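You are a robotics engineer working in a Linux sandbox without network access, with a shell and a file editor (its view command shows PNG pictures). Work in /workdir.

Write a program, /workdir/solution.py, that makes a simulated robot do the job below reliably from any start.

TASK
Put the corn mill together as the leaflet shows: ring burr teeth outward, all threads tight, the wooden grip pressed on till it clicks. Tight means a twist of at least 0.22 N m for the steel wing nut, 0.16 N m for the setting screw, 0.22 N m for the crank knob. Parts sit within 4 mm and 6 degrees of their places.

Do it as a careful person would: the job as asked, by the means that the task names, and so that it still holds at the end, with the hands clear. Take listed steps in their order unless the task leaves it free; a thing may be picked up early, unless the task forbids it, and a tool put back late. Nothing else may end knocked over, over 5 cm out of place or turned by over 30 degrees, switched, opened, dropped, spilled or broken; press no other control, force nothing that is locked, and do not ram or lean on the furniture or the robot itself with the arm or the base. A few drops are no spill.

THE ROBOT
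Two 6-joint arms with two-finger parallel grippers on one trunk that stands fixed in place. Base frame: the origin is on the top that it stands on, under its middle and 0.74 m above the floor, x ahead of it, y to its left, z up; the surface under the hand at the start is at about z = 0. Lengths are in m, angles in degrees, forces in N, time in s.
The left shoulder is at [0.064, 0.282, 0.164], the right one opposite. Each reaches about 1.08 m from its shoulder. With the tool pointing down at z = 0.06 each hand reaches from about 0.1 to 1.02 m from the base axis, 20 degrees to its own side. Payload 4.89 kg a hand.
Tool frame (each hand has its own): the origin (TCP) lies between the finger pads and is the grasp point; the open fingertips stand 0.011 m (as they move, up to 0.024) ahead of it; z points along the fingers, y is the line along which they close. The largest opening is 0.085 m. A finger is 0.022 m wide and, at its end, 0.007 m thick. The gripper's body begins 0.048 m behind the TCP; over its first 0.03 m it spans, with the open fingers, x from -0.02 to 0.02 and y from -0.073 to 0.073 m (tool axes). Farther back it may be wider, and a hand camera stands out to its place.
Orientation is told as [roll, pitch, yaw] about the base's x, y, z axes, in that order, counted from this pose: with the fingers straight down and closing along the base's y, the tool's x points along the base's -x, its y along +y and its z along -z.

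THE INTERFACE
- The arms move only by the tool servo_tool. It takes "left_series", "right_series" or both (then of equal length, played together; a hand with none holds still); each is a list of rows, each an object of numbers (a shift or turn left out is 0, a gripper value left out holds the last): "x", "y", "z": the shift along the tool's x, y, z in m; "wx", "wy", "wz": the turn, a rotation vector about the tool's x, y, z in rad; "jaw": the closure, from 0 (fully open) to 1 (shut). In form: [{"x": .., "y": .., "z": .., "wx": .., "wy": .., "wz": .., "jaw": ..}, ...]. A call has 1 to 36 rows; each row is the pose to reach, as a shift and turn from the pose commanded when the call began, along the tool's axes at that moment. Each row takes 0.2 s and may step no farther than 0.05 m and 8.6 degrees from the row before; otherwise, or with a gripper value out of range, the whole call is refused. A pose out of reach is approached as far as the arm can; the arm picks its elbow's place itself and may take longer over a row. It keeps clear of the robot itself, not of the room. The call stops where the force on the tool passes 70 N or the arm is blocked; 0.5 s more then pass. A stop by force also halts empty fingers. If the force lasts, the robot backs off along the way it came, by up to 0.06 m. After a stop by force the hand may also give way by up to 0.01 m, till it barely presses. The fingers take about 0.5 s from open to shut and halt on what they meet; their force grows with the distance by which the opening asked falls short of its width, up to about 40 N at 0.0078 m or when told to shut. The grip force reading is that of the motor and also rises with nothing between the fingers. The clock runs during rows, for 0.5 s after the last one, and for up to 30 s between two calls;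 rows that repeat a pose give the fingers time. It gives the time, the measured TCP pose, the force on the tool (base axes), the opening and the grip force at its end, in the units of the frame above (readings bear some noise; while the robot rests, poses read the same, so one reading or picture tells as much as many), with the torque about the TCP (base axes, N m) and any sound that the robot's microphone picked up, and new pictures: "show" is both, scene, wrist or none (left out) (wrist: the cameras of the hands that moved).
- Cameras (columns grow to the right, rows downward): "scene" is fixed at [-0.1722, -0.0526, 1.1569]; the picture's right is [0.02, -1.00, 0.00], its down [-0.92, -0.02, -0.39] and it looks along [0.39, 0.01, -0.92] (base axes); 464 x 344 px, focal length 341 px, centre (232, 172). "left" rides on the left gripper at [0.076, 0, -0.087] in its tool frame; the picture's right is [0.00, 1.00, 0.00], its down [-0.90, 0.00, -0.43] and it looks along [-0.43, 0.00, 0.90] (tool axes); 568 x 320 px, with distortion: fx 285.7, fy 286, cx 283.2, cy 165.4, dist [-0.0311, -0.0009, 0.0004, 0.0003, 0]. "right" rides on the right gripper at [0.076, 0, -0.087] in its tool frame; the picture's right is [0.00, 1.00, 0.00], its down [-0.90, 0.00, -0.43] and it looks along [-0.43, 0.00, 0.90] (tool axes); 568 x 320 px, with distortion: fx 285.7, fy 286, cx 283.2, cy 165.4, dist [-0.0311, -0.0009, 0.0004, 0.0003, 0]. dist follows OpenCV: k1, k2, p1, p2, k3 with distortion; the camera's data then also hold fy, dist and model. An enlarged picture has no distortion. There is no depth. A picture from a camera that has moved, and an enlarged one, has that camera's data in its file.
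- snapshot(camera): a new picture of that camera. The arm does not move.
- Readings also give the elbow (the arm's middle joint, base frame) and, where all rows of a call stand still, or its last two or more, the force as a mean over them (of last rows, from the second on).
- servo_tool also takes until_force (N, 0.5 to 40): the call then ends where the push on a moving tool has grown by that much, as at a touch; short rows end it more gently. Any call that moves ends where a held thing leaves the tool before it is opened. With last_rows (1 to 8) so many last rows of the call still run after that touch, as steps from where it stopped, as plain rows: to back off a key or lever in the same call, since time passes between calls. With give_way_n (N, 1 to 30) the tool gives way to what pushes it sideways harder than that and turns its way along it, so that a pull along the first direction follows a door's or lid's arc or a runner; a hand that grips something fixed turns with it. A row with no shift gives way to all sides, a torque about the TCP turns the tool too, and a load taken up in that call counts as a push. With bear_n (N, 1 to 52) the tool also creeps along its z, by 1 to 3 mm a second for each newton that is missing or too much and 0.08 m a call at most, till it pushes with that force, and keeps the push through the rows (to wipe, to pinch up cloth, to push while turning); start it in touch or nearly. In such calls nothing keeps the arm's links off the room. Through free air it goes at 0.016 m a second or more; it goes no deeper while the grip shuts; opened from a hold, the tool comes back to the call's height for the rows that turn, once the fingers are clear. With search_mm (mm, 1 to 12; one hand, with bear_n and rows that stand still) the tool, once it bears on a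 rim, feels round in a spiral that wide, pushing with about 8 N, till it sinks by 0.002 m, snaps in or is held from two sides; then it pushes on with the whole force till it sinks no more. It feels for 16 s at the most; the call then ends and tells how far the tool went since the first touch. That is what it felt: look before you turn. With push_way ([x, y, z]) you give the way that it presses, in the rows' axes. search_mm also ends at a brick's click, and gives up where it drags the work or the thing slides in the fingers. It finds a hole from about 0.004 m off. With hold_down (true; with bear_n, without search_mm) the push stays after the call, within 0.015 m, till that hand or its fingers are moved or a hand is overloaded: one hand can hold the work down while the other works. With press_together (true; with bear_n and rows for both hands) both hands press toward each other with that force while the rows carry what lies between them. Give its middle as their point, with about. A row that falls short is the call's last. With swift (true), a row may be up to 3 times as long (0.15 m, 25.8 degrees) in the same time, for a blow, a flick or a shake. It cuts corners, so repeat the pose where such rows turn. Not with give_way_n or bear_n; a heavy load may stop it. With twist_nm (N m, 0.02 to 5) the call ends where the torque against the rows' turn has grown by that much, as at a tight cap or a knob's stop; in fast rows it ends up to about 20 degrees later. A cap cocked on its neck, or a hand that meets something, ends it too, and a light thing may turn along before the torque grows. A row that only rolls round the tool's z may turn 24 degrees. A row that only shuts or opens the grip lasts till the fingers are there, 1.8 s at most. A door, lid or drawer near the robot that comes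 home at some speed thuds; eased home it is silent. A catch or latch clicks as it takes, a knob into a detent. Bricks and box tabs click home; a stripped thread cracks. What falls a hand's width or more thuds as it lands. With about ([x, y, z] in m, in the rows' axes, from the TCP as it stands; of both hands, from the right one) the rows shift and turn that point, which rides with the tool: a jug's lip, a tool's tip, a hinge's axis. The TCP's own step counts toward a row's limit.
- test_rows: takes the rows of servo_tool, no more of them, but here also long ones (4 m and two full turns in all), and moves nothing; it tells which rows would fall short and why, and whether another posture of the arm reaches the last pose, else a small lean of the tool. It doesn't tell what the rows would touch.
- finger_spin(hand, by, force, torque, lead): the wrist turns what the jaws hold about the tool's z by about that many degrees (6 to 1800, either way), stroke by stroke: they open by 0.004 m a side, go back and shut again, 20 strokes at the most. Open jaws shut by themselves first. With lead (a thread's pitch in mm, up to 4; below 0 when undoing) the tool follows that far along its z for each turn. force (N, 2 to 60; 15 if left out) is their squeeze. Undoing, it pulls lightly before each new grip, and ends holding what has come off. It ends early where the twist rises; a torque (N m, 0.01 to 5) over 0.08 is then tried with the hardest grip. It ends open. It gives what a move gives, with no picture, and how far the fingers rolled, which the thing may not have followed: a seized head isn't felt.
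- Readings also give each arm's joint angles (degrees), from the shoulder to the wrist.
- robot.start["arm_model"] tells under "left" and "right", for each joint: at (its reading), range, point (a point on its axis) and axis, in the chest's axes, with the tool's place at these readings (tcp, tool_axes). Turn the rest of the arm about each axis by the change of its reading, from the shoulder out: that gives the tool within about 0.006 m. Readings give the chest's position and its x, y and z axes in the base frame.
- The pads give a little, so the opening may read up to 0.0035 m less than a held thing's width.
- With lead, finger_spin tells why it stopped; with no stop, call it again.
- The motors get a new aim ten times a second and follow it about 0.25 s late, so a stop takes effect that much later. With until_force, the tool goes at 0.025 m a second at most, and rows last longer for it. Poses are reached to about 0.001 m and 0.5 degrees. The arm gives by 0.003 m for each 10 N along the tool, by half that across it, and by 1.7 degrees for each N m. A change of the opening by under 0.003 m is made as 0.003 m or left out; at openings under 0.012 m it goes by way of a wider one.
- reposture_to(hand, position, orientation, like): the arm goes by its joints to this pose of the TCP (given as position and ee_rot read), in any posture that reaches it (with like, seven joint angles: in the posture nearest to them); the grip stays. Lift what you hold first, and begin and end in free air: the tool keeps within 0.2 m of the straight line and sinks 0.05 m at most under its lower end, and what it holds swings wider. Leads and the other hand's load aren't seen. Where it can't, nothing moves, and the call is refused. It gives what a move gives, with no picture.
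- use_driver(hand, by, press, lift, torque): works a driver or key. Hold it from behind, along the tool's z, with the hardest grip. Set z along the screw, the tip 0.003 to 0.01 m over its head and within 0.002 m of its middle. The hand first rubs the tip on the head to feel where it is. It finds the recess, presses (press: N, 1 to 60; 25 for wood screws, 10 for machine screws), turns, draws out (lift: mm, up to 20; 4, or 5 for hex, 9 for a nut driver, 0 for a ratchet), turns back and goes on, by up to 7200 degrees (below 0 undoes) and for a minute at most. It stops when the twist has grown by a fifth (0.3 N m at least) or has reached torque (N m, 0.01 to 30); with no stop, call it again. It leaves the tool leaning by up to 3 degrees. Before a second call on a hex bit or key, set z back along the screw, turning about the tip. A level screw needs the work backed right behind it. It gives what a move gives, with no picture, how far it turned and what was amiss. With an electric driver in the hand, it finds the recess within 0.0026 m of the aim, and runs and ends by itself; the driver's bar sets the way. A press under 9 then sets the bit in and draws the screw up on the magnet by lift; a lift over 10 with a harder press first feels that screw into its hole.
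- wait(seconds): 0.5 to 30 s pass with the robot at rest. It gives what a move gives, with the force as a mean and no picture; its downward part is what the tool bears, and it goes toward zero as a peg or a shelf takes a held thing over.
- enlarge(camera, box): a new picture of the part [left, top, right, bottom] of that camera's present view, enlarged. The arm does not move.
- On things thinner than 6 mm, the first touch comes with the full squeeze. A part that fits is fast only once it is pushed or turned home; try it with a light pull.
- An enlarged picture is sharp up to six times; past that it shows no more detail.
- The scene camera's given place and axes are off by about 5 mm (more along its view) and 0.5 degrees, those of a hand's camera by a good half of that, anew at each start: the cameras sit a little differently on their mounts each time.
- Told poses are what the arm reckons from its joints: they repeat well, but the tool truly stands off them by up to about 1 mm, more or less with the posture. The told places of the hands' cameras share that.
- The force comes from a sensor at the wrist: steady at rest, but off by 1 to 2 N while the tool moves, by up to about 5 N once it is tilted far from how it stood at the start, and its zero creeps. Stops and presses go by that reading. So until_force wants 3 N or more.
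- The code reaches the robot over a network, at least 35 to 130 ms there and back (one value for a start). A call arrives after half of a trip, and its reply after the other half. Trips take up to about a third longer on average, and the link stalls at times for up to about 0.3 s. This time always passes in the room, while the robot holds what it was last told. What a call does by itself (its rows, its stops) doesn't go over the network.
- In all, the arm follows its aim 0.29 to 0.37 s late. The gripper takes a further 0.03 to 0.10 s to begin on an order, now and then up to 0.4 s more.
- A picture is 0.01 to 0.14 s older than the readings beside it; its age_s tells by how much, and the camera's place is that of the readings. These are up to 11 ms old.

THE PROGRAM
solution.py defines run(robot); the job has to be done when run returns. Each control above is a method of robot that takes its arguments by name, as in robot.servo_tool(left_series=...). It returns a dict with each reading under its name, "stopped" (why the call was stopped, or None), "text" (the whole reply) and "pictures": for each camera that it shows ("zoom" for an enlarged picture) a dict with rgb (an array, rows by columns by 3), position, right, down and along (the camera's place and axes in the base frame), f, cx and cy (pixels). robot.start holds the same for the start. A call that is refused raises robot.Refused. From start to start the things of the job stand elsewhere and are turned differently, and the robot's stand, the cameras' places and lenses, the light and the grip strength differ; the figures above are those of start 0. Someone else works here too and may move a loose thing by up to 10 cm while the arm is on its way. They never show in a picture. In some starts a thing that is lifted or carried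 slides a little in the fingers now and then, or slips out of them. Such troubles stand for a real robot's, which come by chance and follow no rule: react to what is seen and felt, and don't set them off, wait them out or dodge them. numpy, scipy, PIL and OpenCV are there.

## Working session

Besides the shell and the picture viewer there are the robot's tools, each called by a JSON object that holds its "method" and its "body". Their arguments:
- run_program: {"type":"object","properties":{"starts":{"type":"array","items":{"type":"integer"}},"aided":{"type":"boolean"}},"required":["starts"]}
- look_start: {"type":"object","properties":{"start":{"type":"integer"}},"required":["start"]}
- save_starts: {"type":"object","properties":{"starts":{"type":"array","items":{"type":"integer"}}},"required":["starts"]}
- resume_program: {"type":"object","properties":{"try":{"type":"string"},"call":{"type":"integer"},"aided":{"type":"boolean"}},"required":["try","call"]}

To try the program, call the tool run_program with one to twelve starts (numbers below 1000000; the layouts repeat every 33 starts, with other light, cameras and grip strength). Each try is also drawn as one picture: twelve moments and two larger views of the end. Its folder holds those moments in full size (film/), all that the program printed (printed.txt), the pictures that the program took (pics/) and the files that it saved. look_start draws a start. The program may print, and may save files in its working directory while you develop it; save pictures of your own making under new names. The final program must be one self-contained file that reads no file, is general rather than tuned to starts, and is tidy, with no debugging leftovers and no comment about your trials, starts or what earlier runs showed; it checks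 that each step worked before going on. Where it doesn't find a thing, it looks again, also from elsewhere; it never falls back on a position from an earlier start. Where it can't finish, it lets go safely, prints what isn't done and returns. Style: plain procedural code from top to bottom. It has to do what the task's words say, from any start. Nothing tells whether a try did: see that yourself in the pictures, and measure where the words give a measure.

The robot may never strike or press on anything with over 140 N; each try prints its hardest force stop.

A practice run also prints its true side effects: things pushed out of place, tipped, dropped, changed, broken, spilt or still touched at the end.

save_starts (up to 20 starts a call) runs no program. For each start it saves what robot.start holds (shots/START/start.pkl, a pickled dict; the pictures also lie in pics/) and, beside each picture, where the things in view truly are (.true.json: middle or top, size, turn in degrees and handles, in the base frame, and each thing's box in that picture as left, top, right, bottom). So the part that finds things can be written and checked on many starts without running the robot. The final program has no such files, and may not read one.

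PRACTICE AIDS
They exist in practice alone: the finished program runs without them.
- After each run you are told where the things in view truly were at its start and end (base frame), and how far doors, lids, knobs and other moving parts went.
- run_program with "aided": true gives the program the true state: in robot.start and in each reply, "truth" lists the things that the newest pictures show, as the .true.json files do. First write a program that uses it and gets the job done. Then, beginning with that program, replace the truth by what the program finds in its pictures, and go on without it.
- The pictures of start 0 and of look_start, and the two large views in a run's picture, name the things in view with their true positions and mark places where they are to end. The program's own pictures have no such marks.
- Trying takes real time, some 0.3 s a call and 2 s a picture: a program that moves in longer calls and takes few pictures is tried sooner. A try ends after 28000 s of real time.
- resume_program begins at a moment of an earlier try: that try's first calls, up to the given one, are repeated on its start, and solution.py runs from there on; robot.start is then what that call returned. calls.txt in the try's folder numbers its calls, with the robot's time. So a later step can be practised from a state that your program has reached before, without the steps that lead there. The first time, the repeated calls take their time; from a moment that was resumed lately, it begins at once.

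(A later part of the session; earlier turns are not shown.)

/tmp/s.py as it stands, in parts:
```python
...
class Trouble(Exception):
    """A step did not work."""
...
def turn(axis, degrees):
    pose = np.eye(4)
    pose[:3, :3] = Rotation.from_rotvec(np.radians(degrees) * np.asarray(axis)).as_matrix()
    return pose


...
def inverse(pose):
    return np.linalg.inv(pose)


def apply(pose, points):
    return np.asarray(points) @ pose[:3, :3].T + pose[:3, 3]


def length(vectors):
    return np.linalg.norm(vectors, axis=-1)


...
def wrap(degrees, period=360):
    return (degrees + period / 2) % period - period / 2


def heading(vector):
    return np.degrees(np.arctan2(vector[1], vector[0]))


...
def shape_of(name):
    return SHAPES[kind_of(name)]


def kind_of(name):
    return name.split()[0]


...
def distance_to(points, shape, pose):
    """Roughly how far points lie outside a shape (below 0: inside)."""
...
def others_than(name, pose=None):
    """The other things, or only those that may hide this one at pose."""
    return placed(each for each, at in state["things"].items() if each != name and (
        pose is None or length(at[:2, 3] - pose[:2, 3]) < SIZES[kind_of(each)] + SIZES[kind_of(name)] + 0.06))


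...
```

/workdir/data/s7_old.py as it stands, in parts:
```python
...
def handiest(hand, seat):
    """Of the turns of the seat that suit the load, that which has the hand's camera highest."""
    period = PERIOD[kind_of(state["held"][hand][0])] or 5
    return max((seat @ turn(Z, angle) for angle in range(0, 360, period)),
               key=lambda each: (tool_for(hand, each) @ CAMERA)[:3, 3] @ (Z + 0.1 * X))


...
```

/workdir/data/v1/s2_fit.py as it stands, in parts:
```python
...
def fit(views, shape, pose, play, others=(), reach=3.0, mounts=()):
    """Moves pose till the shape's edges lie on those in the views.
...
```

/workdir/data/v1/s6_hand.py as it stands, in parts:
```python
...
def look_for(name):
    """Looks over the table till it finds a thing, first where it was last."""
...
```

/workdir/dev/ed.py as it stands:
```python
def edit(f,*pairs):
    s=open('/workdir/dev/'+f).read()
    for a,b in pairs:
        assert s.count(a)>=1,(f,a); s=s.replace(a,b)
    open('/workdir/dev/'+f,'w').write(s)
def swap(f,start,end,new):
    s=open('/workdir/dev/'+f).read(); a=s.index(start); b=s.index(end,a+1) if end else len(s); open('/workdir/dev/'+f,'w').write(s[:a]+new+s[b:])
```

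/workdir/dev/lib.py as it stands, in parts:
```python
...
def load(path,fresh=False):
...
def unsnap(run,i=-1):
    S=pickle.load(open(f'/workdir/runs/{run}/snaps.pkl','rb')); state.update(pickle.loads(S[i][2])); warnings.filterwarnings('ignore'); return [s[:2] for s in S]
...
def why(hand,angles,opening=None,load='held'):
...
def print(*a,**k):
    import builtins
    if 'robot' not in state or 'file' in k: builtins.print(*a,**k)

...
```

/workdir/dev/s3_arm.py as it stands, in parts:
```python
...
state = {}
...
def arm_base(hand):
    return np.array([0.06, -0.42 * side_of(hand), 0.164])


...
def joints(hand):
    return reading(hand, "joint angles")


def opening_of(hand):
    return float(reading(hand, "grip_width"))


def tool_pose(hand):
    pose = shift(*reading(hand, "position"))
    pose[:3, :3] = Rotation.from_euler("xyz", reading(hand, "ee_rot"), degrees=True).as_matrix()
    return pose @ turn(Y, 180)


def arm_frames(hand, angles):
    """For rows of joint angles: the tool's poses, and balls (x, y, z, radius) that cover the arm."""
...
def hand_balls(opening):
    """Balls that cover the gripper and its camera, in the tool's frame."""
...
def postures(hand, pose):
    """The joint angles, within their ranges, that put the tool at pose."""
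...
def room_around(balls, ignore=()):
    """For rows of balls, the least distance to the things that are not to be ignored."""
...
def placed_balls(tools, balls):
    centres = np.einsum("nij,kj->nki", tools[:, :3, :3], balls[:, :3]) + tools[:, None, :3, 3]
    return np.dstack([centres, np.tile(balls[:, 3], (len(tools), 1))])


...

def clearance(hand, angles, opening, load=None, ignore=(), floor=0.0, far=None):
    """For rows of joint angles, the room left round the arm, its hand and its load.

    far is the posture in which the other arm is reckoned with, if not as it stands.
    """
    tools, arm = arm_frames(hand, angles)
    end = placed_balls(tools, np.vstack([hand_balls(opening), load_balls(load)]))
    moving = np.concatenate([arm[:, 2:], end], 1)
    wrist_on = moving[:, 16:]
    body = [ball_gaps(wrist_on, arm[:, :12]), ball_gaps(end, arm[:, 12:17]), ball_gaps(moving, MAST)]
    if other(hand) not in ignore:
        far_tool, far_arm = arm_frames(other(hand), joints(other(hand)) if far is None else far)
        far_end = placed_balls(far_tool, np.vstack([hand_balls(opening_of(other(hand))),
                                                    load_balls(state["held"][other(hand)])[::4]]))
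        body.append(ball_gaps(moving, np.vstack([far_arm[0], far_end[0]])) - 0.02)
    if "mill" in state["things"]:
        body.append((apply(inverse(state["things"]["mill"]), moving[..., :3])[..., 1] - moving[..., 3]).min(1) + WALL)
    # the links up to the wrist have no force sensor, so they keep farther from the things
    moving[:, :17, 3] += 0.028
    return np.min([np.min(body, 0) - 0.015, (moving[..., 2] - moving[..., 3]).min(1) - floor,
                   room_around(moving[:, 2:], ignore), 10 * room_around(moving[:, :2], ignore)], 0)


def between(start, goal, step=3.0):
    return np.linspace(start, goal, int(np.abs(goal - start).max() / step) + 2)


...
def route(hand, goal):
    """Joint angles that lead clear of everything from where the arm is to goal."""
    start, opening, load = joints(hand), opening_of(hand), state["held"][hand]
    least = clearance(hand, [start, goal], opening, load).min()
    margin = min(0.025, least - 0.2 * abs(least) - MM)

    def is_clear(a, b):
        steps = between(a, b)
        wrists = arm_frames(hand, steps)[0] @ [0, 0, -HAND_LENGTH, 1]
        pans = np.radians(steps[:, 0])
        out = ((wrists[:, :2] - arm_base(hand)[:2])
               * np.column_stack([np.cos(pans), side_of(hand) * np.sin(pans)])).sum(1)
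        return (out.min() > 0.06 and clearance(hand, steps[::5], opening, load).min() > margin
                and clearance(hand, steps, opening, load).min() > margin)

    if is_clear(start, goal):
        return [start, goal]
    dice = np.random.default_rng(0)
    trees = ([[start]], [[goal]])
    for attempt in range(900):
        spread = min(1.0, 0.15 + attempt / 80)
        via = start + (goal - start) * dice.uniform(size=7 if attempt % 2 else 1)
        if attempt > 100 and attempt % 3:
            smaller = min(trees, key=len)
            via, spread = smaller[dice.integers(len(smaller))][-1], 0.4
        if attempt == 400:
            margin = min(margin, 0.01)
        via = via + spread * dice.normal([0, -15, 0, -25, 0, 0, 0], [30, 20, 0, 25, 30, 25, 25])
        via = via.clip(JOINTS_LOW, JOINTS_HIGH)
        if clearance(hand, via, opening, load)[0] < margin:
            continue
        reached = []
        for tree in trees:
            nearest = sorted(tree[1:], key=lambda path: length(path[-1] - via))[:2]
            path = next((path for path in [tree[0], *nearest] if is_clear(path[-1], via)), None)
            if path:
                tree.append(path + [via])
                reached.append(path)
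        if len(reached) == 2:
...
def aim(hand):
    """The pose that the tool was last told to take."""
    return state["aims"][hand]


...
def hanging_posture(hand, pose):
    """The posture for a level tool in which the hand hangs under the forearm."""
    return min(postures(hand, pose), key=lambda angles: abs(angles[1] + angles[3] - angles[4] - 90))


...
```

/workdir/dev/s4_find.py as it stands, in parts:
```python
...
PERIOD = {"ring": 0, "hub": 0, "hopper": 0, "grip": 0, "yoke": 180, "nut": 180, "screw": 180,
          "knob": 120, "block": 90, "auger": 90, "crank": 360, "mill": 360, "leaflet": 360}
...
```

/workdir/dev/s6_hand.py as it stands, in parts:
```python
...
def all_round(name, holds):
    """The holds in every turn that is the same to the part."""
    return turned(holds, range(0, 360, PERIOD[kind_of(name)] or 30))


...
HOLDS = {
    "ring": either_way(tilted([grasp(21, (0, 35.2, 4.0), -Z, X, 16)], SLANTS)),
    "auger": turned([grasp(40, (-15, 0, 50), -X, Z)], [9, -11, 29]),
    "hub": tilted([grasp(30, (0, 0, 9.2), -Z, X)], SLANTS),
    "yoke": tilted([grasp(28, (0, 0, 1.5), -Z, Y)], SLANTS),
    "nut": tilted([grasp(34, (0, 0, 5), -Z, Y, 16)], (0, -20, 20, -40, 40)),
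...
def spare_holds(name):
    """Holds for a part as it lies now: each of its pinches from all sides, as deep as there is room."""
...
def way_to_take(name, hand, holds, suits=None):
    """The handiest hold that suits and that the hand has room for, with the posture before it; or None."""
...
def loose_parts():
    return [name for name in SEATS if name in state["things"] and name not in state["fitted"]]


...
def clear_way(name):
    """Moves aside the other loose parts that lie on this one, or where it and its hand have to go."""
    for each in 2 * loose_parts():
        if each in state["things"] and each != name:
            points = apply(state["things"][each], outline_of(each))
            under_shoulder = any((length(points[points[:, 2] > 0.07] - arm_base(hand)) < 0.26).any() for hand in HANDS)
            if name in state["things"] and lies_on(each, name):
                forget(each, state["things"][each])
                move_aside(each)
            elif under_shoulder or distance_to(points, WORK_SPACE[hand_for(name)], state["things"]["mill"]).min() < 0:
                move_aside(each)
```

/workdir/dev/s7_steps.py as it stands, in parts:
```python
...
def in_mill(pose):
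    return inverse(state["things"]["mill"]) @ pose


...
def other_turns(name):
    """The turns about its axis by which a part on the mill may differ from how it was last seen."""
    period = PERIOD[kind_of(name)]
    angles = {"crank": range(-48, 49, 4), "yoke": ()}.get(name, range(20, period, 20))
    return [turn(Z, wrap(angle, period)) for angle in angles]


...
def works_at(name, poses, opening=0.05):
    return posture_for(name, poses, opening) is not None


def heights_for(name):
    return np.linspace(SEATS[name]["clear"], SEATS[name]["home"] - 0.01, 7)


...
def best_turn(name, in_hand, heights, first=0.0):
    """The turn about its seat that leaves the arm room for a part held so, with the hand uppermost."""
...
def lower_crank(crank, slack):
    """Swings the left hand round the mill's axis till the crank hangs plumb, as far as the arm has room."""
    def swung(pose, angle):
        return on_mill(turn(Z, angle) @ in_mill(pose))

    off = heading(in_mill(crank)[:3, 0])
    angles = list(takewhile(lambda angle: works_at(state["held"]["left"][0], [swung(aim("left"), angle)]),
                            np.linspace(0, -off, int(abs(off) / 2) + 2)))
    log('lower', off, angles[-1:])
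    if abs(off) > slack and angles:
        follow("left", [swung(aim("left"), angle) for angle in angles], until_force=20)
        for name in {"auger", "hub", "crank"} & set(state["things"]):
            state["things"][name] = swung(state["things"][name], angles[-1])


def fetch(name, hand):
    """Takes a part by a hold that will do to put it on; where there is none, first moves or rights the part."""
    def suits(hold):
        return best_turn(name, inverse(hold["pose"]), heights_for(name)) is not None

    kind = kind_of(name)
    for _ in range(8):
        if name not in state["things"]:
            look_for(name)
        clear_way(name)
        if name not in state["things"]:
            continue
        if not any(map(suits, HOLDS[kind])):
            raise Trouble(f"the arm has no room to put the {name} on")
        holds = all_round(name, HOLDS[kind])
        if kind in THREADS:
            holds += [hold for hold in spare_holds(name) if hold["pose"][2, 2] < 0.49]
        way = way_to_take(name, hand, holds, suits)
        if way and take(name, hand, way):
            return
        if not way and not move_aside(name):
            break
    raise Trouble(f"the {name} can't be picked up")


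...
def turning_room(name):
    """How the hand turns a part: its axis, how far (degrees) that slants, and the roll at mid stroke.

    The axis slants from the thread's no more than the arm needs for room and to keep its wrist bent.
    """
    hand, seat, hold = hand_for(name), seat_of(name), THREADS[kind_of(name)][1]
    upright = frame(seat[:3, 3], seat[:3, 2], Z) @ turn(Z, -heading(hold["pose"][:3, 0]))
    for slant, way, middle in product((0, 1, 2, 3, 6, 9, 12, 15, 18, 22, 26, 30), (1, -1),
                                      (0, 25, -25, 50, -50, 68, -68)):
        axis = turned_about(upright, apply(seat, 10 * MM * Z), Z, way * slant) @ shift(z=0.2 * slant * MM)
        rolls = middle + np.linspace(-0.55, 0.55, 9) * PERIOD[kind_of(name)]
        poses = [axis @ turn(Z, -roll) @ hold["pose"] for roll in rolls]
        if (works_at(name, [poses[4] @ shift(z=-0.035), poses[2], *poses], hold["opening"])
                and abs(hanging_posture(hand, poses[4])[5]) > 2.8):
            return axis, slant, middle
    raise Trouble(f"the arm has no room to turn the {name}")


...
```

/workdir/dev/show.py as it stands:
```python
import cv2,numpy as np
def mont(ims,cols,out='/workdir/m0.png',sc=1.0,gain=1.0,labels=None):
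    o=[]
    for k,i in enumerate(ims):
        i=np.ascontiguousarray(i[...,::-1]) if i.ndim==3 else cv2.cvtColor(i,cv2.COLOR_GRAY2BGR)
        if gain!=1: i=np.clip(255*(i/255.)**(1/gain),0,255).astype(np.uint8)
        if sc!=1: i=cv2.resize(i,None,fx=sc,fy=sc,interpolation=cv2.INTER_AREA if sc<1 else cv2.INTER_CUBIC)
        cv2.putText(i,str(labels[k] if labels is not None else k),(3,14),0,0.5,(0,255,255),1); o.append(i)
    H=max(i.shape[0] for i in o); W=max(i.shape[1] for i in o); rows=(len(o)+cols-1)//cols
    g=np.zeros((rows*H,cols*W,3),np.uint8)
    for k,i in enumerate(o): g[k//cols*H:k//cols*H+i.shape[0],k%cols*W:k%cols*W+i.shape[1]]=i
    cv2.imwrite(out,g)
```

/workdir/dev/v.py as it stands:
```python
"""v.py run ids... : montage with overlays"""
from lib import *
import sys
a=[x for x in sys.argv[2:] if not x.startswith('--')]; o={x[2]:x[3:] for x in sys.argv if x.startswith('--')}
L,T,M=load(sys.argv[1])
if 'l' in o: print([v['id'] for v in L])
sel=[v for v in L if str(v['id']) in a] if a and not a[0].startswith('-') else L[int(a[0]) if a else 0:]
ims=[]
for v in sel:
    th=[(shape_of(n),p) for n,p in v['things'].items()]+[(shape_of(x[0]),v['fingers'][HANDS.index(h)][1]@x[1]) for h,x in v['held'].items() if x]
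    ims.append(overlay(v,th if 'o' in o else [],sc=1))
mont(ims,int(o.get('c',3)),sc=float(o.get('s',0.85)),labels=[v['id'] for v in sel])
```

```bash
cd /workdir; awk -F'[][ ]' '$2>=215 && $2<=262' runs/042_start25/log.txt | cut -c1-200 | grep -v anchor | head -40; sed -n 228,240p runs/042_start25/calls.txt | paste -sd'|'; echo; awk -F'[][ ]' '$2>=815 && $2<=870' runs/042_start63/log.txt | cut -c1-200 | grep -v anchor | head -40; sed -n 832,842p runs/042_start63/calls.txt | paste -sd'|'; cd dev; cat > t.py <<'E'
from lib import *
for run,n,h in (('042_start25',236,'right'),('042_start63',839,'left')):
    S=unsnap(run); i=[k for k,s in enumerate(S) if s[1]==n][0]; unsnap(run,i)
    print(S[i][0][:40],joints('left'),joints('right'),tool_pose(h)[:3,3],tool_pose(h)[:3,2],tool_pose(h)[:3,0],state['held'][h] and state['held'][h][0]); print(why(h,joints(h))); print(state['readings']['text'][:900])
E
python t.py
```

```text
[220 480s]    truth yoke [  0.4  -1.8 119.6] 175.0 90
[220 480s] load yoke (-0.42 0.94 -0.11 | -0.25 -1.35 -0.00) 0.82 at (1.05 -1.71 110.23 | -1.54 0.15 -179.90)
[226 486s]    truth yoke [-0.6 -1.  90.6] -94.0 91
[226 486s] load yoke (0.40 -0.71 -0.23 | 0.04 0.13 0.13) 0.84 at (0.45 0.42 80.66 | -0.52 0.39 179.97)
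[227 491s] push (0.21 0.55 -0.10 | -1.42 -0.38 -179.99) [-1.9 -0.  -1.3]
[231 495s] see yoke (-1.02 0.10 50.44 | 0.76 -0.03 179.86) 0.9
[231 495s]    truth yoke [-1.5 -1.1 60.5] 86.0 90
[231 495s] sits yoke (-1.02 0.10 0.04 | 0.76 -0.03 179.86) 0.5
[231 495s] DONE yoke wall 464 cpu 45 MB 326 robot 495
[236 511s]   call 236 servo_tool {} ['stopped in row 7 (right hand): the force on the tool passed its limit at 70 N (the readings are from after the stop); the commanded pose is now the measured one']
[236 513s] TROUBLE stopped in row 7 (right hand): the force on the tool passed its limit at 70 N (the readings are from after the stop); the commanded pose is now the measured one wall 474 cpu 46 MB 3
[240 524s] close nut 1 (-2.03 -0.44 0.01 | -0.11 -0.02 0.69) 0.6 [  52.9    0.5    0.   130.1  121.6   77.9 -127.7]
[247 536s] closed nut 1 right 0.0328 0.034 (0.01 -0.33 -0.29 | -0.17 -0.19 0.03) [-0.3  0.  -0.3] tool [-0.26  0.   -0.97]
[255 560s]    truth nut [-126.2  138.2  -47.1] 75.0 0
[255 560s]    truth nut [  2.3 -62.  120.8] 176.0 90
[255 560s] load nut 1 (0.27 -1.72 0.30 | -1.72 1.52 -1.82) 0.62 at (1.99 -61.51 111.80 | -2.38 -0.87 103.36)
[261 566s]    truth nut [-126.2  138.2  -47.1] 75.0 0
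[261 566s]    truth nut [  0.4 -62.1  89.7] 177.0 88
[261 566s] load nut 1 (-0.64 -0.08 -0.58 | 0.15 0.94 1.43) 0.64 at (-0.29 -61.99 80.25 | -0.70 0.81 106.08)
[262 566s]   call 262 servo_tool {'until_force': 7} ['stopped in row 10 (right hand): the held thing left the tool; the commanded pose is now the measured one']
[262 570s] TROUBLE the nut 1 has slipped out of the fingers wall 528 cpu 51 MB 326 robot 570
228 492.6 s servo_tool|229 495.3 s servo_tool|230 495.4 s enlarge|231 495.6 s enlarge|232 502.3 s servo_tool|233 503.8 s servo_tool|234 508.8 s servo_tool|235 510.7 s servo_tool|236 512.6 s servo_tool|237 515.1 s servo_tool|238 520.1 s servo_tool|239 523.6 s servo_tool|240 523.7 s enlarge

[815 1727s] close hopper (-0.04 -0.75 0.14 | -0.50 -0.17 -0.00) 0.92 [-17.8  -8.2   0.  125.7 118.1  90.1 -17.8]
[822 1738s] closed hopper left 0.0044 0.0038 (-0.10 0.52 -0.78 | -0.15 -0.07 -0.11) [-0.1  0.2  1.1] tool [ 0.   -0.01 -1.  ]
[825 1743s]   call 825 servo_tool {} ['stopped in row 8 (left hand): the held thing left the tool; the commanded pose is now the measured one']
[825 1745s] TROUBLE the hopper has slipped out of the fingers wall 1714 cpu 138 MB 323 robot 1745
[828 1750s] close crank (-0.16 -0.07 0.10 | 0.04 0.34 0.20) 0.86 [ 23.1  25.8   0.   98.2 124.2  90.1  65.6]
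[835 1761s] closed crank left 0.016 0.016 (0.08 -0.09 0.31 | -0.25 -0.22 -0.41) [0.2 0.2 1.2] tool [ 0.01  0.   -1.  ]
[839 1772s]   call 839 servo_tool {} ['stopped in row 9 (left hand): the force on the tool passed its limit at 86 N (the readings are from after the stop); the commanded pose is now the measured one']
[839 1774s] TROUBLE stopped in row 9 (left hand): the force on the tool passed its limit at 86 N (the readings are from after the stop); the commanded pose is now the measured one wall 1742 cpu 140 MB
[842 1787s] set down crank [ 0.5804  0.1856 -0.0005] -0.0005 [ 0.4 -0.5 -0.9]
[847 1797s] candidate crank 0.77 [0.5794 0.1386 0.029 ]
[853 1810s] made out crank 0.68 [0.5805 0.1854 0.0003] up 0 102 alt None
[853 1810s]    truth crank [0.581, 0.139, 0.03] 90.0 0
[856 1819s] close crank (-0.03 -0.19 0.10 | -0.03 0.39 -0.01) 0.91 [ 13.6  21.1   0.  105.2 126.1  89.9 -76.9]
[863 1830s] closed crank left 0.016 0.016 (-0.28 0.34 -0.41 | -0.14 -0.05 0.32) [0.  0.5 1.7] tool [-0.   -0.01 -1.  ]
832 1756.1 s servo_tool|833 1757.2 s servo_tool|834 1759.9 s servo_tool|835 1761.4 s servo_tool|836 1762.7 s servo_tool|837 1765.8 s servo_tool|838 1771.7 s servo_tool|839 1774.0 s servo_tool|840 1779.2 s servo_tool|841 1783.1 s servo_tool|842 1786.8 s servo_tool
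stopped in row 7 (right hand): the force [-46.1 -20.9   0.   85.5  64.7  89.7  -0.4] [ 31.1   3.5   0.  117.5  95.1  57.7  48.6] [ 0.2341 -0.0073  0.158 ] [-0.5919  0.2675 -0.7603] [-0.6869  0.3262  0.6494] None
mill 16 ring 45 hub 50
time_s: 512.6
left_position: [0.3673, 0.5446, 0.4872]
left_ee_rot: [-0.3, -0.1, 45.7]
left_force: [0.8, -0.4, 0.1]
left_moment: [0.06, 0.11, 0.03]
left_grip_width: 0.0853
left_finger_force: 0.1
left_joint angles: [-46.1, -20.9, 0.0, 85.5, 64.7, 89.7, -0.4]
left_elbow: [-0.04, 0.3061, 0.5609]
right_position: [0.2341, -0.0073, 0.158]
right_ee_rot: [-0.7, 40.5, -25.4]
right_force: [-0.6, 0.4, -0.5]
right_moment: [0.01, 0.0, 0.11]
right_grip_width: 0.0853
right_finger_force: 0.1
right_joint angles: [31.1, 3.5, 0.0, 117.5, 95.1, 57.7, 48.6]
right_elbow: [0.0789, -0.3999, 0.588]
right joints allow a turn about the tool's z of: [120.0, -220.0]
chest position: [-0.0001, -0.0001, 0.1639]
chest axes: [[1.0, 0.0, 0.0], [0.0, 1.0, 0.0], [0.0, 0.0, 1.0]]
stops so far: 1, the hardest at 70 N
stopped in row 7 (right hand): the force on the tool passed its limit at 70 N (the readings are from after the 
stopped in row 9 (left hand): the force  [-28.   17.4   0.  125.1  71.4  40.5  12.6] [-45.  -20.3   0.   85.3  65.1  89.9  -0.1] [0.4297 0.2564 0.113 ] [-0.1846 -0.9601 -0.2102] [-0.0743 -0.1997  0.977 ] crank
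floor 31 auger 58 leaflet 60
time_s: 1774.0
left_position: [0.4297, 0.2564, 0.113]
left_ee_rot: [-9.3, 77.7, 69.6]
left_force: [-0.1, -2.9, -6.5]
left_moment: [-0.55, 0.0, -0.05]
left_grip_width: 0.016
left_finger_force: 20.0
left_joint angles: [-28.0, 17.4, 0.0, 125.1, 71.4, 40.5, 12.6]
left_elbow: [0.1759, 0.4741, 0.5689]
right_position: [0.3731, -0.5432, 0.4866]
right_ee_rot: [0.1, -0.1, -44.9]
right_force: [-0.2, -0.1, -0.1]
right_moment: [0.04, -0.02, -0.03]
right_grip_width: 0.0541
right_finger_force: 0.1
right_joint angles: [-45.0, -20.3, 0.0, 85.3, 65.1, 89.9, -0.1]
right_elbow: [-0.0391, -0.3111, 0.5628]
left joints allow a turn about the tool's z of: [180.0, -160.0]
chest position: [0.0001, 0.0001, 0.164]
chest axes: [[1.0, 0.0, 0.0], [0.0, 1.0, 0.0], [0.0, 0.0, 1.0]]
stops so far: 6, the hardest at 116 N
stopped in row 9 (left hand): the force on the tool passed its limit at 86 N (the readings are from af
```

```bash
cd /workdir/dev; cat > t.py <<'E'
from lib import *
run='042_start25'; h='right'
S=unsnap(run); i=[k for k,s in enumerate(S) if s[1]==236][0]; unsnap(run,i)
stop=joints(h)
L,_,_=load(run); v=[v for v in L if v['id']==231][0]
state['readings']['right_joint angles']=v['joints']['right']
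print('start',joints(h),why(h,joints(h)))
name='nut 1'
holds=all_round(name,HOLDS['nut'])+[x for x in spare_holds(name) if x['pose'][2,2]<0.49]
way=way_to_take(name,h,holds,lambda hold:best_turn(name,inverse(hold['pose']),heights_for(name)) is not None)
print('goal',way['above'],why(h,way['above']))
R=route(h,way['above'])
for c in R: print(c.round(1),arm_frames(h,c)[0][0][:3,3])
def nearest(q):
    t,a=arm_frames(h,q); B=hand_balls(.085); W=placed_balls(t,B)[0]
    d=distance_to(W[:,:3],SHAPES['mill'],state['things']['mill'])-W[:,3]; k=d.argmin()
    return (d[k]*1e3).round(),(B[k]*1e3).round(),(apply(inverse(state['things']['mill']),W[k,:3])*1e3).round()
for a,b in zip(R,R[1:]):
    for q in between(a,b,8): print(q.round(),why(h,q),nearest(q))
print('stop',stop,nearest(stop))
E
python t.py
```

```text
start [-44.2  -1.5   0.  156.   64.   28.1  89.7] self1 10 yoke 48 floor 57
goal [ 46.7183  16.4625   0.     113.5137  94.1673  70.8643  24.2447] mill 35 mast 41 auger 53
[-44.2  -1.5   0.  156.   64.   28.1  89.7] [ 0.333  -0.2008  0.1362]
[  9.1 -14.2   0.  114.8  91.4  44.9  51. ] [ 0.3594 -0.0625  0.3196]
[ 46.7  16.5   0.  113.5  94.2  70.9  24.2] [ 0.157  -0.0058  0.0759]
[-44.  -2.   0. 156.  64.  28.  90.] self1 10 yoke 48 floor 57 (np.float64(63.0), array([-11.,  42.,  11.,   0.]), array([-42.,  20., 103.]))
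[-37.  -3.   0. 150.  68.  30.  84.] yoke 46 self1 48 mill 53 (np.float64(53.0), array([-11., -42.,  11.,   0.]), array([40., 30., 97.]))
[-29.  -5.   0. 144.  72.  33.  79.] yoke 37 mill 43 leaflet 60 (np.float64(43.0), array([11., 42., 11.,  0.]), array([-20., -28.,  98.]))
[-21.  -7.   0. 138.  76.  35.  73.] mill 13 yoke 23 hub 52 (np.float64(13.0), array([11., 50., 11.,  0.]), array([  1., -48.,  81.]))
[-14.  -9.   0. 132.  80.  38.  68.] yoke 10 mill 20 hub 42 (np.float64(20.0), array([-11.,  50.,  11.,   0.]), array([ 21., -52.,  65.]))
[ -6. -11.   0. 127.  84.  40.  62.] hub 45 ring 48 mill 49 (np.float64(49.0), array([-11.,  42.,  11.,   0.]), array([ 67., -56.,  32.]))
[  2. -12.   0. 121.  87.  42.  56.] leaflet 60 mill 60 hopper 60 (np.float64(72.0), array([-11., -42.,  11.,   0.]), array([113.,  20.,  30.]))
[  9. -14.   0. 115.  91.  45.  51.] leaflet 60 mill 60 hopper 60 (np.float64(106.0), array([-11., -50.,  11.,   0.]), array([154.,  25.,   5.]))
[  9. -14.   0. 115.  91.  45.  51.] leaflet 60 mill 60 hopper 60 (np.float64(106.0), array([-11., -50.,  11.,   0.]), array([154.,  25.,   5.]))
[ 17.  -8.   0. 115.  92.  50.  46.] leaflet 60 mill 60 hopper 60 (np.float64(65.0), array([-11., -42.,  11.,   0.]), array([108.,  47., -15.]))
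[ 24.  -2.   0. 114.  93.  55.  40.] mill 43 ring 56 hub 57 (np.float64(43.0), array([-11.,  42.,  11.,   0.]), array([  77.,   46., -103.]))
[ 32.   4.   0. 114.  93.  60.  35.] mill 25 ring 43 hub 45 (np.float64(25.0), array([   0.,    0., -106.,   43.]), array([118.,  46., -52.]))
[ 39.  10.   0. 114.  94.  66.  30.] mill 9 auger 46 ring 49 (np.float64(9.0), array([   0.,    0., -130.,   49.]), array([ 89.,  73., -75.]))
[ 47.  16.   0. 114.  94.  71.  24.] mill 35 mast 41 auger 53 (np.float64(48.0), array([   0.,    0., -130.,   49.]), array([ 40., 121., -95.]))
stop [ 31.1   3.5   0.  117.5  95.1  57.7  48.6] (np.float64(16.0), array([   0.,    0., -106.,   43.]), array([104.,  58., -46.]))
```

```bash
cd /workdir; awk -F'[][ ]' '$2>=352 && $2<=400' runs/042_start29/log.txt | cut -c1-160 | grep -v "anchor\|truth" | head -24; echo; awk -F'[][ ]' '$2>=820 && $2<=900' runs/042_start55/log.txt | cut -c1-160 | grep -v "anchor\|truth" | head -40; cd dev; cat > t.py <<'E'
from lib import *
for run,n,h in (('042_start29',369,'right'),('042_start62',339,'right'),('042_start55',846,'left'),('042_start55',861,'left'),('042_start55',868,'left')):
    S=unsnap(run); i=[k for k,s in enumerate(S) if s[1]==n][0]; unsnap(run,i)
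    print(S[i][0][:40],joints('left'),joints('right'),tool_pose(h)[:3,3],tool_pose(h)[:3,2],tool_pose(h)[:3,0],state['held'][h] and state['held'][h][0]); print(why(h,joints(h))); print([l for l in state['readings']['text'].split('\n') if 'reach' in l])
E
python t.py
```

```text
[354 730s] close nut 2 (0.48 -1.19 0.03 | -0.23 0.04 2.15) 0.61 [  18.8  -25.     0.   146.8  107.4   86.4 -167. ]
[361 742s] closed nut 2 right 0.0328 0.034 (-0.15 -0.56 0.25 | 0.09 -0.21 0.07) [ 0.3 -0.1  0.7] tool [-0.25 -0.03 -0.97]
[367 760s]   call 367 servo_tool {} ["right hand out of reach, approached as far as the arm can: row 10 (row 10: the arm would meet the robot's body; short by 0
[368 763s]   call 368 servo_tool {} ["right hand out of reach, approached as far as the arm can: row 2 (row 2: the arm would meet the robot's body; short by 0.0
[369 764s]   call 369 servo_tool {} ["right hand out of reach, approached as far as the arm can: row 2 (row 2: the arm would meet the robot's body; short by 0.0
[369 765s] TROUBLE the right arm falls short of its goal wall 761 cpu 63 MB 323 robot 765
[373 780s] set down nut 2 [ 0.4197 -0.2182 -0.0002] -0.0002 [0.  0.2 2.1]
[378 789s] candidate nut 2 0.52 [ 0.4185 -0.2192  0.0107]
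[384 800s] made out nut 2 0.3 [ 0.4192 -0.2191  0.0003] up 0 -118 alt None
[386 810s] close nut 2 (0.20 0.30 -0.07 | -0.15 -0.01 0.25) 0.57 [ -5.7  -4.7   0.  137.5 130.   71.1 -97.3]
[393 821s] closed nut 2 right 0.0336 0.034 (-0.65 0.10 0.11 | 0.10 -0.07 -0.07) [-1.  -0.1  1.2] tool [-0.01  0.33 -0.94]
[400 840s] load nut 2 (0.54 -0.75 0.34 | -1.60 -0.71 -0.14) 0.69 at (1.04 60.93 113.90 | -1.50 -1.09 14.75)

[823 1773s]     twists [0.25 0.37 0.2 ] [-3.8  5.4 -0.4]
[823 1773s] twist -9 0.38 0.0327
[832 1792s] see knob (-0.39 -0.34 -137.33 | -138.36 -113.99 -1.12) 0.62
[832 1792s] sits knob (-0.25 -0.22 -1.26 | 0.80 0.77 -79.83) 1.0
[832 1792s] DONE knob wall 2091 cpu 109 MB 326 robot 1792
[837 1800s] see crank (-1.30 -0.26 -123.57 | -176.27 -34.40 -0.44) 0.8
[844 1826s]   call 844 servo_tool {} ["left hand out of reach, approached as far as the arm can: row 8 (row 8: the arm would meet the robot's body; short by 0.0
[845 1828s]   call 845 servo_tool {} ["left hand out of reach, approached as far as the arm can: row 2 (row 2: the arm would meet the robot's body; short by 0.0
[846 1830s]   call 846 servo_tool {} ["left hand out of reach, approached as far as the arm can: row 2 (row 2: the arm would meet the robot's body; short by 0.0
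[846 1831s] TROUBLE the left arm falls short of its goal wall 2122 cpu 115 MB 326 robot 1831
[853 1848s] see crank (-2.00 0.18 -123.39 | -176.07 -34.17 -0.36) 0.78
[859 1869s]   call 859 servo_tool {} ["left hand out of reach, approached as far as the arm can: row 9 (row 9: the arm would meet the robot's body; short by 0.0
[860 1872s]   call 860 servo_tool {} ["left hand out of reach, approached as far as the arm can: row 2 (row 2: the arm would meet the robot's body; short by 0.0
[861 1873s]   call 861 servo_tool {} ["left hand out of reach, approached as far as the arm can: row 2 (row 2: the arm would meet the robot's body; short by 0.0
[861 1874s] TROUBLE the left arm falls short of its goal wall 2160 cpu 121 MB 326 robot 1874
[861 1874s] aside grip left up [ 1. -0.  0.] to [1. 0. 0.] 550
[864 1881s] close grip (-0.02 0.11 68.91 | 179.91 0.00 0.45) 0.93 [-43.7   3.8   0.  135.  -56.1 -87.6  10.1]
[864 1881s] aside grip left up [1. 0. 0.] to [1. 0. 0.] 428
[866 1884s] close grip (0.05 -0.04 0.09 | -0.03 0.16 -0.00) 0.94 [-39.4  -8.    0.  138.4 -49.3 -90.1  14.3]
[868 1886s]   call 868 servo_tool {'until_force': 10} ["left hand out of reach, approached as far as the arm can: row 3 (row 3: the arm would meet the robot's b
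[868 1888s] TROUBLE the left hand has met something wall 2172 cpu 124 MB 326 robot 1888
[875 1904s] see crank (-2.05 0.21 -123.37 | -176.15 -34.25 -0.33) 0.78
[879 1919s] close grip (-0.03 0.07 0.03 | -0.02 0.15 0.00) 0.94 [-48.9   7.8   0.  132.9  85.9  86.1   2.8]
[886 1931s] closed grip left 0.0288 0.029 (-0.01 0.55 0.24 | 0.02 -0.08 -0.01) [-2.9 -0.5  2.9] tool [-0.48 -0.66 -0.58]
[893 1946s] load grip (-0.43 0.16 0.51 | -0.23 0.19 0.00) 0.86 at (-90.25 -34.97 -212.91 | 179.25 -12.73 0.13)
[899 1952s] see crank (-2.52 0.67 -121.13 | 174.46 34.06 5.44) 0.54
[899 1952s] load grip (0.42 -0.30 -0.26 | 0.33 -0.24 -0.00) 0.74 at (-89.85 -34.55 -186.66 | -179.07 12.83 0.12)
the right arm falls short of its goal [-45.  -19.8   0.   85.2  64.9  90.1  -0.1] [-37.1   1.5   0.  147.1  65.   53.6  74.7] [ 0.254  -0.2186  0.133 ] [-0.2796  0.9558 -0.0906] [0.8987 0.2938 0.3256] nut 2
self1 11 mill 35 yoke 53
["right hand out of reach, approached as far as the arm can: row 2 (row 2: the arm would meet the robot's body; short by 0.003 m and 3.0 degrees)"]
the right arm falls short of its goal [-45.7 -20.3   0.   85.5  65.4  89.5  -0.7] [-36.7   2.3   0.  146.6  64.6  54.4  76.1] [ 0.2516 -0.2201  0.1337] [-0.301   0.9503 -0.0799] [0.9032 0.311  0.2957] nut 2
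self1 12 mill 37 yoke 55
["right hand out of reach, approached as far as the arm can: row 3 (row 3: the arm would meet the robot's body; short by 0.002 m and 4.0 degrees)"]
the left arm falls short of its goal [  50.2   25.8    0.   135.3  -37.  -137.9  113.2] [-45.7 -20.4   0.   85.3  65.2  89.4  -1.1] [0.2016 0.3212 0.053 ] [ 0.4367  0.6349 -0.6374] [0.3683 0.5202 0.7705] None
self1 11 floor 37 self2 40
["left hand out of reach, approached as far as the arm can: row 2 (row 2: the arm would meet the robot's body; short by 0.007 m and 2.0 degrees)"]
the left arm falls short of its goal [  48.6   23.4    0.   135.6  -35.8 -135.1  112.3] [-44.7 -19.8   0.   84.8  64.8  90.4   0.5] [0.1994 0.3184 0.0484] [ 0.4119  0.6047 -0.6817] [0.3594 0.5796 0.7314] None
self1 12 floor 32 self2 45
["left hand out of reach, approached as far as the arm can: row 2 (row 2: the arm would meet the robot's body; short by 0.01 m and 4.0 degrees)"]
the left hand has met something [-39.4  -7.1   0.  138.9 -48.  -90.   14.3] [-44.7 -19.8   0.   84.8  64.8  90.4   0.5] [0.2532 0.4056 0.082 ] [ 0.0021  0.0028 -1.    ] [0.592  0.8059 0.0035] None
self1 23 grip 35 floor 60
["left hand out of reach, approached as far as the arm can: row 3 (row 3: the arm would meet the robot's body; short by 0.007 m and 0.0 degrees)"]
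```

```bash
cd /workdir/dev; cat t_col.py | head -40; ls ../runs/032*; cat > t.py <<'E'
from lib import *
Q=[('right',[-37.1,1.5,0,147.1,65,53.6,74.7],.033),('right',[-36.7,2.3,0,146.6,64.6,54.4,76.1],.033),('left',[50.2,25.8,0,135.3,-37,-137.9,113.2],.085),('left',[48.6,23.4,0,135.6,-35.8,-135.1,112.3],.085),('left',[-39.4,-7.1,0,138.9,-48,-90,14.3],.05)]
for h,q,o in Q:
    t,a=arm_frames(h,np.array(q)); a=a[0]; e=placed_balls(t,hand_balls(o))[0]; A=np.vstack([a,e])
    G=length(A[18:,None,:3]-a[None,:12,:3])-A[18:,None,3]-a[None,:12,3]
    idx=np.dstack(np.unravel_index(np.argsort(G,axis=None),G.shape))[0][:4]
    print(h,q,[(int(i+18),int(j),round(G[i,j]*1e3)) for i,j in idx], 'ball at',(A[idx[0][0]+18,:3]-arm_base(h)).round(3))
E
python t.py; grep -h "meet the robot" ../runs/03[5-8]*/log.txt ../runs/04*/log.txt | wc -l
```

```text
from lib import *
import collections
S=collections.defaultdict(list)
for s in [*range(10),43,45,*range(47,53)]:
    L,T,M=load(f'/workdir/data/survey/{s}.pkl')
    for v in L:
        r,g,b=np.log(cv2.GaussianBlur(v['rgb'].astype(np.float32),(0,0),1)+8).transpose(2,0,1)
        F=np.dstack([r-g,b-g,g]); gr=F[...,0]+F[...,1]; m=np.median(F[gr<np.percentile(gr,60)],0); m=np.median(F[F[...,0]<np.percentile(F[...,0],70)],0)
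        S['tableabs'].append(m[None]); F=F-m
        px=project(v,np.array([[x,y,0] for x in np.arange(.25,.5,.01) for y in np.arange(-.45,.5,.01)])); px=px[in_picture(v,px)]
        S['table'].append(sample(F,px[None])[0])
        for t in v['truth']:
            k=SHORT[t['name']]; c=np.array(t['centre']); rad={'ring':36,'hub':30,'hopper':45,'block':15,'knob':7,'nut':4,'screw':3,'leaflet':50}.get(k,5)*MM
            if k=='crank': c[2]=0.01
            if k=='hopper': c[2]=0.06
            px=project(v,c+circle_points(rad,0,rad/3)[:,:3]); px=px[in_picture(v,px)]
            if len(px): S[k].append(sample(F,px[None])[0])
for k,x in S.items():
    x=np.vstack(x); print(k.ljust(9),*[np.round(np.percentile(x[:,i],[3,15,50,85,97]),2) for i in range(3)])
calls.txt
film
film.png
log.txt
pics
printed.txt
solution.py
right [-37.1, 1.5, 0, 147.1, 65, 53.6, 74.7] [(30, 3, 26), (29, 3, 30), (25, 3, 31), (28, 3, 32)] ball at [0.201 0.126 0.018]
right [-36.7, 2.3, 0, 146.6, 64.6, 54.4, 76.1] [(30, 3, 27), (29, 3, 29), (25, 3, 32), (28, 3, 32)] ball at [0.201 0.125 0.018]
left [50.2, 25.8, 0, 135.3, -37, -137.9, 113.2] [(29, 0, 26), (34, 0, 35), (38, 0, 35), (42, 0, 35)] ball at [ 0.078 -0.095 -0.084]
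left [48.6, 23.4, 0, 135.6, -35.8, -135.1, 112.3] [(29, 0, 27), (42, 0, 35), (38, 0, 35), (34, 0, 35)] ball at [ 0.076 -0.098 -0.088]
left [-39.4, -7.1, 0, 138.9, -48, -90, 14.3] [(24, 3, 38), (25, 3, 39), (30, 2, 44), (24, 2, 47)] ball at [ 0.194 -0.014  0.048]
17
```

```bash
cd /workdir/dev; cat > t.py <<'E'
from lib import *
L,_,_=load('042_start28')
for ids in ((581,582),(655,656),(661,662)):
    V=[v for v in L if v['id'] in ids]; v=V[-1]
    state.update(things=dict(v['things']),fitted=v['fitted'],held=v['held'])
    ld=[(shape_of('crank'),V[0]['tool']@v['held']['left'][1])]
    for a in range(0,90,15):
        p,s=fit(V,shape_of('auger'),state['things']['auger']@turn(Z,a),PLAY['auger'],others_than('auger')+ld,3.0)
        print(ids,a,round(wrap(heading(in_mill(p)[:3,0]),90),1),round(s,2),end=' | ')
    print()
E
python t.py; python v.py 042_start28 655 656 699 700 706 707 --s0.9 --c2; sed -n '/^def best_fit/,/^def /p' s2_fit.py
```

```text
(581, 582) 0 -1.0 0.77 | (581, 582) 15 1.9 0.76 | (581, 582) 30 28.5 0.43 | (581, 582) 45 -43.6 0.44 | (581, 582) 60 -25.9 0.54 | (581, 582) 75 -5.8 0.78 | 
(655, 656) 0 -39.3 0.64 | (655, 656) 15 -28.7 0.66 | (655, 656) 30 -14.2 0.62 | (655, 656) 45 -4.8 0.58 | (655, 656) 60 17.7 0.44 | (655, 656) 75 33.2 0.58 | 
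(661, 662) 0 -38.3 0.64 | (661, 662) 15 -27.4 0.67 | (661, 662) 30 -13.2 0.61 | (661, 662) 45 5.5 0.46 | (661, 662) 60 20.4 0.45 | (661, 662) 75 35.3 0.52 | 
def best_fit(views, shape, starts, play, others=(), reach=3.0):
    """The best of the fits that begin at these poses; the first is given the benefit of the doubt."""
    matches = [fit(views, shape, start, play, others, reach) for start in starts]
    return max(matches, key=lambda match: match[1] + 0.015 * (match is matches[0]))
```

View /workdir/m0.png

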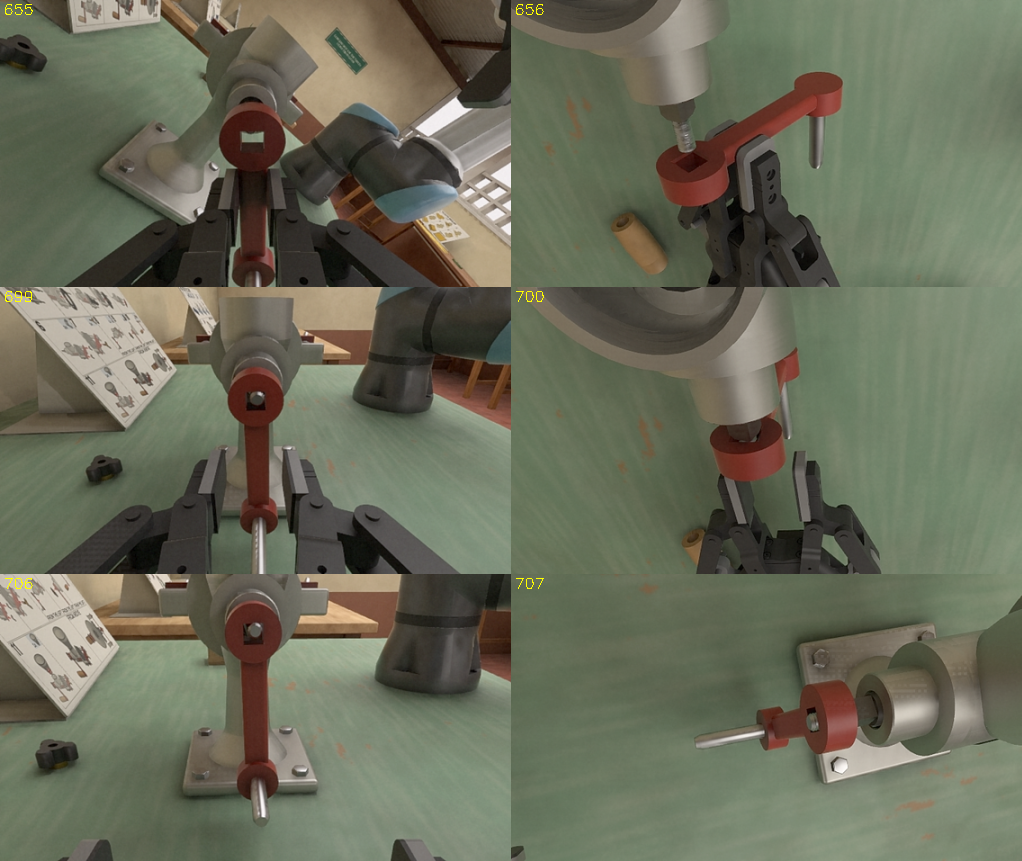

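```bash
cd /workdir; for d in runs/03[678]_start* runs/04[02]_start*; do awk -v d=${d#runs/} '/closed crank left/{n=0} / push /{n++; p=$6} / lower /&&!k{printf "%s pushes %d h %s off %.0f by %s; ", substr(d,2,2) substr(d,10), n, p, $4, substr($5,13,5); k=1; w=1} w&&/sits crank/{print $7, $11; w=0}' $d/log.txt; done | awk '$3>1 || $7>12 || $7<-12'
```

```text
3837 pushes 1 h -1.73 off 18 by -17.9; -2.73 5.83)
3848 pushes 1 h -1.35 off 104 by -74.8; -2.79 -89.51)
3849 pushes 1 h -1.48 off 90 by -60.8; -1.53 -90.04)
4045 pushes 1 h -1.94 off 108 by -63.9; -2.65 -77.86)
4081 pushes 1 h -1.24 off 110 by -82.8; -2.51 -90.16)
4228 pushes 1 h -1.73 off 89 by -41.7; 11.82 1.46)
4256 pushes 1 h -1.28 off 89 by -33.7; 0.74 -40.30)
4261 pushes 1 h -1.80 off 90 by -39.2; 4262 pushes 1 h -2.11 off 2 by -1.89; -2.21 -1.08)
```

```bash
cd /workdir; grep -h TROUBLE runs/03[678]_start*/log.txt runs/04[02]_start*/log.txt | sed 's/.*TROUBLE //; s/ wall.*//; s/row [0-9]*//; s/at [0-9]* N.*//' | sort | uniq -c | sort -rn; grep -l "does not sit" runs/03[678]_start*/log.txt runs/04[02]_start*/log.txt
```

```text
     31 the grip does not sit in its place
     18 the left arm has no room where it has to go
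     13 the right hand has met something
     11 the crank does not sit in its place
     11 ring no upset
     10 the screw does not sit in its place
     10 neither hand can get at the yoke
      9 the screw is nowhere to be seen
      9 the grip is nowhere to be seen
      9 the crank is nowhere to be seen
      9 the crank has slipped out of the fingers
      9 hopper no upset
      7 the yoke has slipped out of the fingers
      7 the ring has slipped out of the fingers
      6 the nut 1 has slipped out of the fingers
      6 the grip could not be fitted
      6 hub no upset
      5 the hub has slipped out of the fingers
      5 the hopper has slipped out of the fingers
      5 ring the ring has slipped out of the fingers
      4 the fingers are jammed on the thread
      4 ring neither hand can get at the hub
      4 nut 1 neither hand can get at the nut 1
      4 it found no way there; nothing moved
      4 crank neither hand can get at the knob
      3 the grip has slipped out of the fingers
      3 the crank can't be picked up
      3 screw neither hand can get at the screw
      3 hopper the hopper has slipped out of the fingers
      3 hopper stopped in  (left hand): the arm was blocked (hand on something outside); the commanded pose is now the measured one
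      3 crank stopped in  (left hand): the arm was blocked (hand on something outside); the commanded pose is now the measured one
      2 yoke the yoke can't be picked up
      2 the screw has slipped out of the fingers
      2 the screw could not be fitted
      2 the right arm falls short of its goal
      2 the nut 2 has slipped out of the fingers
      2 the left hand has met something
      2 the left arm falls short of its goal
      2 the knob has slipped out of the fingers
      2 the hopper is not seen in the fingers
      2 the crank could not be fitted
      2 nut 1 the nut 1 has slipped out of the fingers
      2 nut 1 the nut 1 can't be picked up
      2 knob neither hand can get at the knob
      2 hub the hub is nowhere to be seen
      2 crank the crank has slipped out of the fingers
      2 crank no upset
      1 yoke the yoke has slipped out of the fingers
      1 the ring could not be fitted
      1 the nut 2 is not between the fingers
      1 the knob could not be fitted
      1 the hub does not go on
      1 stopped in  (right hand): the force on the tool passed its limit 
      1 stopped in  (left hand): the force on the tool passed its limit 
      1 screw the screw has slipped out of the fingers
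      1 screw the screw can't be picked up
      1 knob the knob has slipped out of the fingers
      1 hopper the left hand has met something
runs/036_start0/log.txt
runs/036_start13/log.txt
runs/036_start16/log.txt
runs/036_start18/log.txt
runs/036_start3/log.txt
runs/036_start7/log.txt
runs/042_start28/log.txt
runs/042_start61/log.txt
```

```bash
cd /workdir/dev; mkdir -p ../data/v042 && cp s[0-9]_*.py ../data/v042/; cat > e1.py <<'E'
from ed import edit, swap
edit('s3_arm.py',
('''def clearance(hand, angles, opening, load=None, ignore=(), floor=0.0, far=None):
    """For rows of joint angles, the room left round the arm, its hand and its load.

    far is the posture in which the other arm is reckoned with, if not as it stands.
''','''def clearances(hand, angles, opening, load=None, ignore=(), floor=0.0, far=None):
    """For rows of joint angles, how far the arm with its load keeps off the robot, the table and the things.

    far is the posture in which the other arm is reckoned with, if not as it stands.
'''),
('''    return np.min([np.min(body, 0) - 0.015, (moving[..., 2] - moving[..., 3]).min(1) - floor,
                   room_around(moving[:, 2:], ignore), 10 * room_around(moving[:, :2], ignore)], 0)
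''','''    return np.array([np.min(body, 0) - 0.015, (moving[..., 2] - moving[..., 3]).min(1) - floor,
                     room_around(moving[:, 2:], ignore), 10 * room_around(moving[:, :2], ignore)])


def clearance(*arguments, **options):
    return clearances(*arguments, **options).min(0)
'''),
('''    """Joint angles that lead clear of everything from where the arm is to goal."""
    start, opening, load = joints(hand), opening_of(hand), state["held"][hand]
    least = clearance(hand, [start, goal], opening, load).min()
    margin = min(0.025, least - 0.2 * abs(least) - MM)

    def is_clear(a, b):
        steps = between(a, b)
''','''    """Joint angles that lead clear of everything to goal, by a margin that grows away from the two ends."""
    start, opening, load = joints(hand), opening_of(hand), state["held"][hand]
    at_ends, caution = clearances(hand, [start, goal], opening, load)[:, None], 1.0

    def is_roomy(steps):
        from_ends = np.abs(steps[:, None] - [start, goal])[..., :6].max(-1)
        margins = (at_ends - 0.2 * np.abs(at_ends) + (caution * from_ends - 2) * MM).min(-1)
        return (clearances(hand, steps, opening, load) > margins.clip(max=0.012 + 0.018 * caution)).all()

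    def is_clear(a, b):
        steps = between(a, b, 2)
'''),
('''        return (out.min() > 0.06 and clearance(hand, steps[::5], opening, load).min() > margin
                and clearance(hand, steps, opening, load).min() > margin)
''','''        return out.min() > 0.06 and is_roomy(steps[::7]) and is_roomy(steps)
'''),
('''        if attempt == 400:
            margin = min(margin, 0.01)
''','''        caution = (1.0, 0.4, 0.0)[attempt // 400]
'''),
('for attempt in range(900):','for attempt in range(1200):'),
('''        if clearance(hand, via, opening, load)[0] < margin:
''','''        if not is_roomy(via[None]):
'''))
edit('s6_hand.py',
('''    for each in 2 * loose_parts():
        if each in state["things"] and each != name:''','''    for each in 2 * loose_parts():
        if "hopper" not in state["things"]:
            look_for("hopper")
        if each in state["things"] and each != name:'''))
edit('s7_steps.py',
('''    period = PERIOD[kind_of(name)]
    angles = {"crank": range(-48, 49, 4), "yoke": ()}.get(name, range(20, period, 20))
''','''    period, to_plumb = PERIOD[kind_of(name)], heading(in_mill(state["things"][name])[:3, 0])
    angles = {"crank": to_plumb + np.arange(-72, 49, 4), "yoke": ()}.get(name, range(20, period, 20))
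'''),
('''    off = heading(in_mill(crank)[:3, 0])
    angles = list(takewhile(lambda angle: works_at(state["held"]["left"][0], [swung(aim("left"), angle)]),
                            np.linspace(0, -off, int(abs(off) / 2) + 2)))
''','''    def has_way(angle):
        return any(np.abs(angles - joints("left"))[:6].max() < 50 and abs(angles[5]) > 6
                   and clearance("left", angles, 0.05, None, ("mill", *state["fitted"]))[0] > 6 * MM
                   for angles in postures("left", swung(aim("left"), angle)))

    off = heading(in_mill(crank)[:3, 0])
    angles = list(takewhile(has_way, np.linspace(0, -off, int(abs(off) / 2) + 2)))
'''),
('''        if not any(map(suits, HOLDS[kind])):
            raise Trouble(f"the arm has no room to put the {name} on")
        holds = all_round(name, HOLDS[kind])
''','''        handiest = next(filter(suits, HOLDS[kind]), None)
        if not handiest:
            raise Trouble(f"the arm has no room to put the {name} on")
        holds = all_round(name, [hold for hold in HOLDS[kind] if hold["cost"] == handiest["cost"]])
'''),
('(0, 1, 2, 3, 6, 9, 12, 15, 18, 22, 26, 30)','(0, 1, 2, 3, 4, 5, 7, 9, 12, 15, 18, 22, 26, 30)'),
('abs(hanging_posture(hand, poses[4])[5]) > 2.8','abs(hanging_posture(hand, poses[4])[5]) > 6.5'))
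E
python e1.py; grep -n "PERIOD =" -A2 s4_find.py; grep -h "turning_room\|for slant" -A1 s7_steps.py | head
```

```text
10:PERIOD = {"ring": 0, "hub": 0, "hopper": 0, "grip": 0, "yoke": 180, "nut": 180, "screw": 180,
11-          "knob": 120, "block": 90, "auger": 90, "crank": 360, "mill": 360, "leaflet": 360}
12-# the ways up that a thing can rest, the usual one first: the tilt from its z, and the heading from its x
def turning_room(name):
    """How the hand turns a part: its axis, how far (degrees) that slants, and the roll at mid stroke.
--
    for slant, way, middle in product((0, 1, 2, 3, 4, 5, 7, 9, 12, 15, 18, 22, 26, 30), (1, -1),
                                      (0, 25, -25, 50, -50, 68, -68)):
--
    axis, slant, middle = turning_room(name)
    seat, first, last, free = seat_of(name), middle - period / 2, middle + period / 2, 0.4 * slant * MM
```

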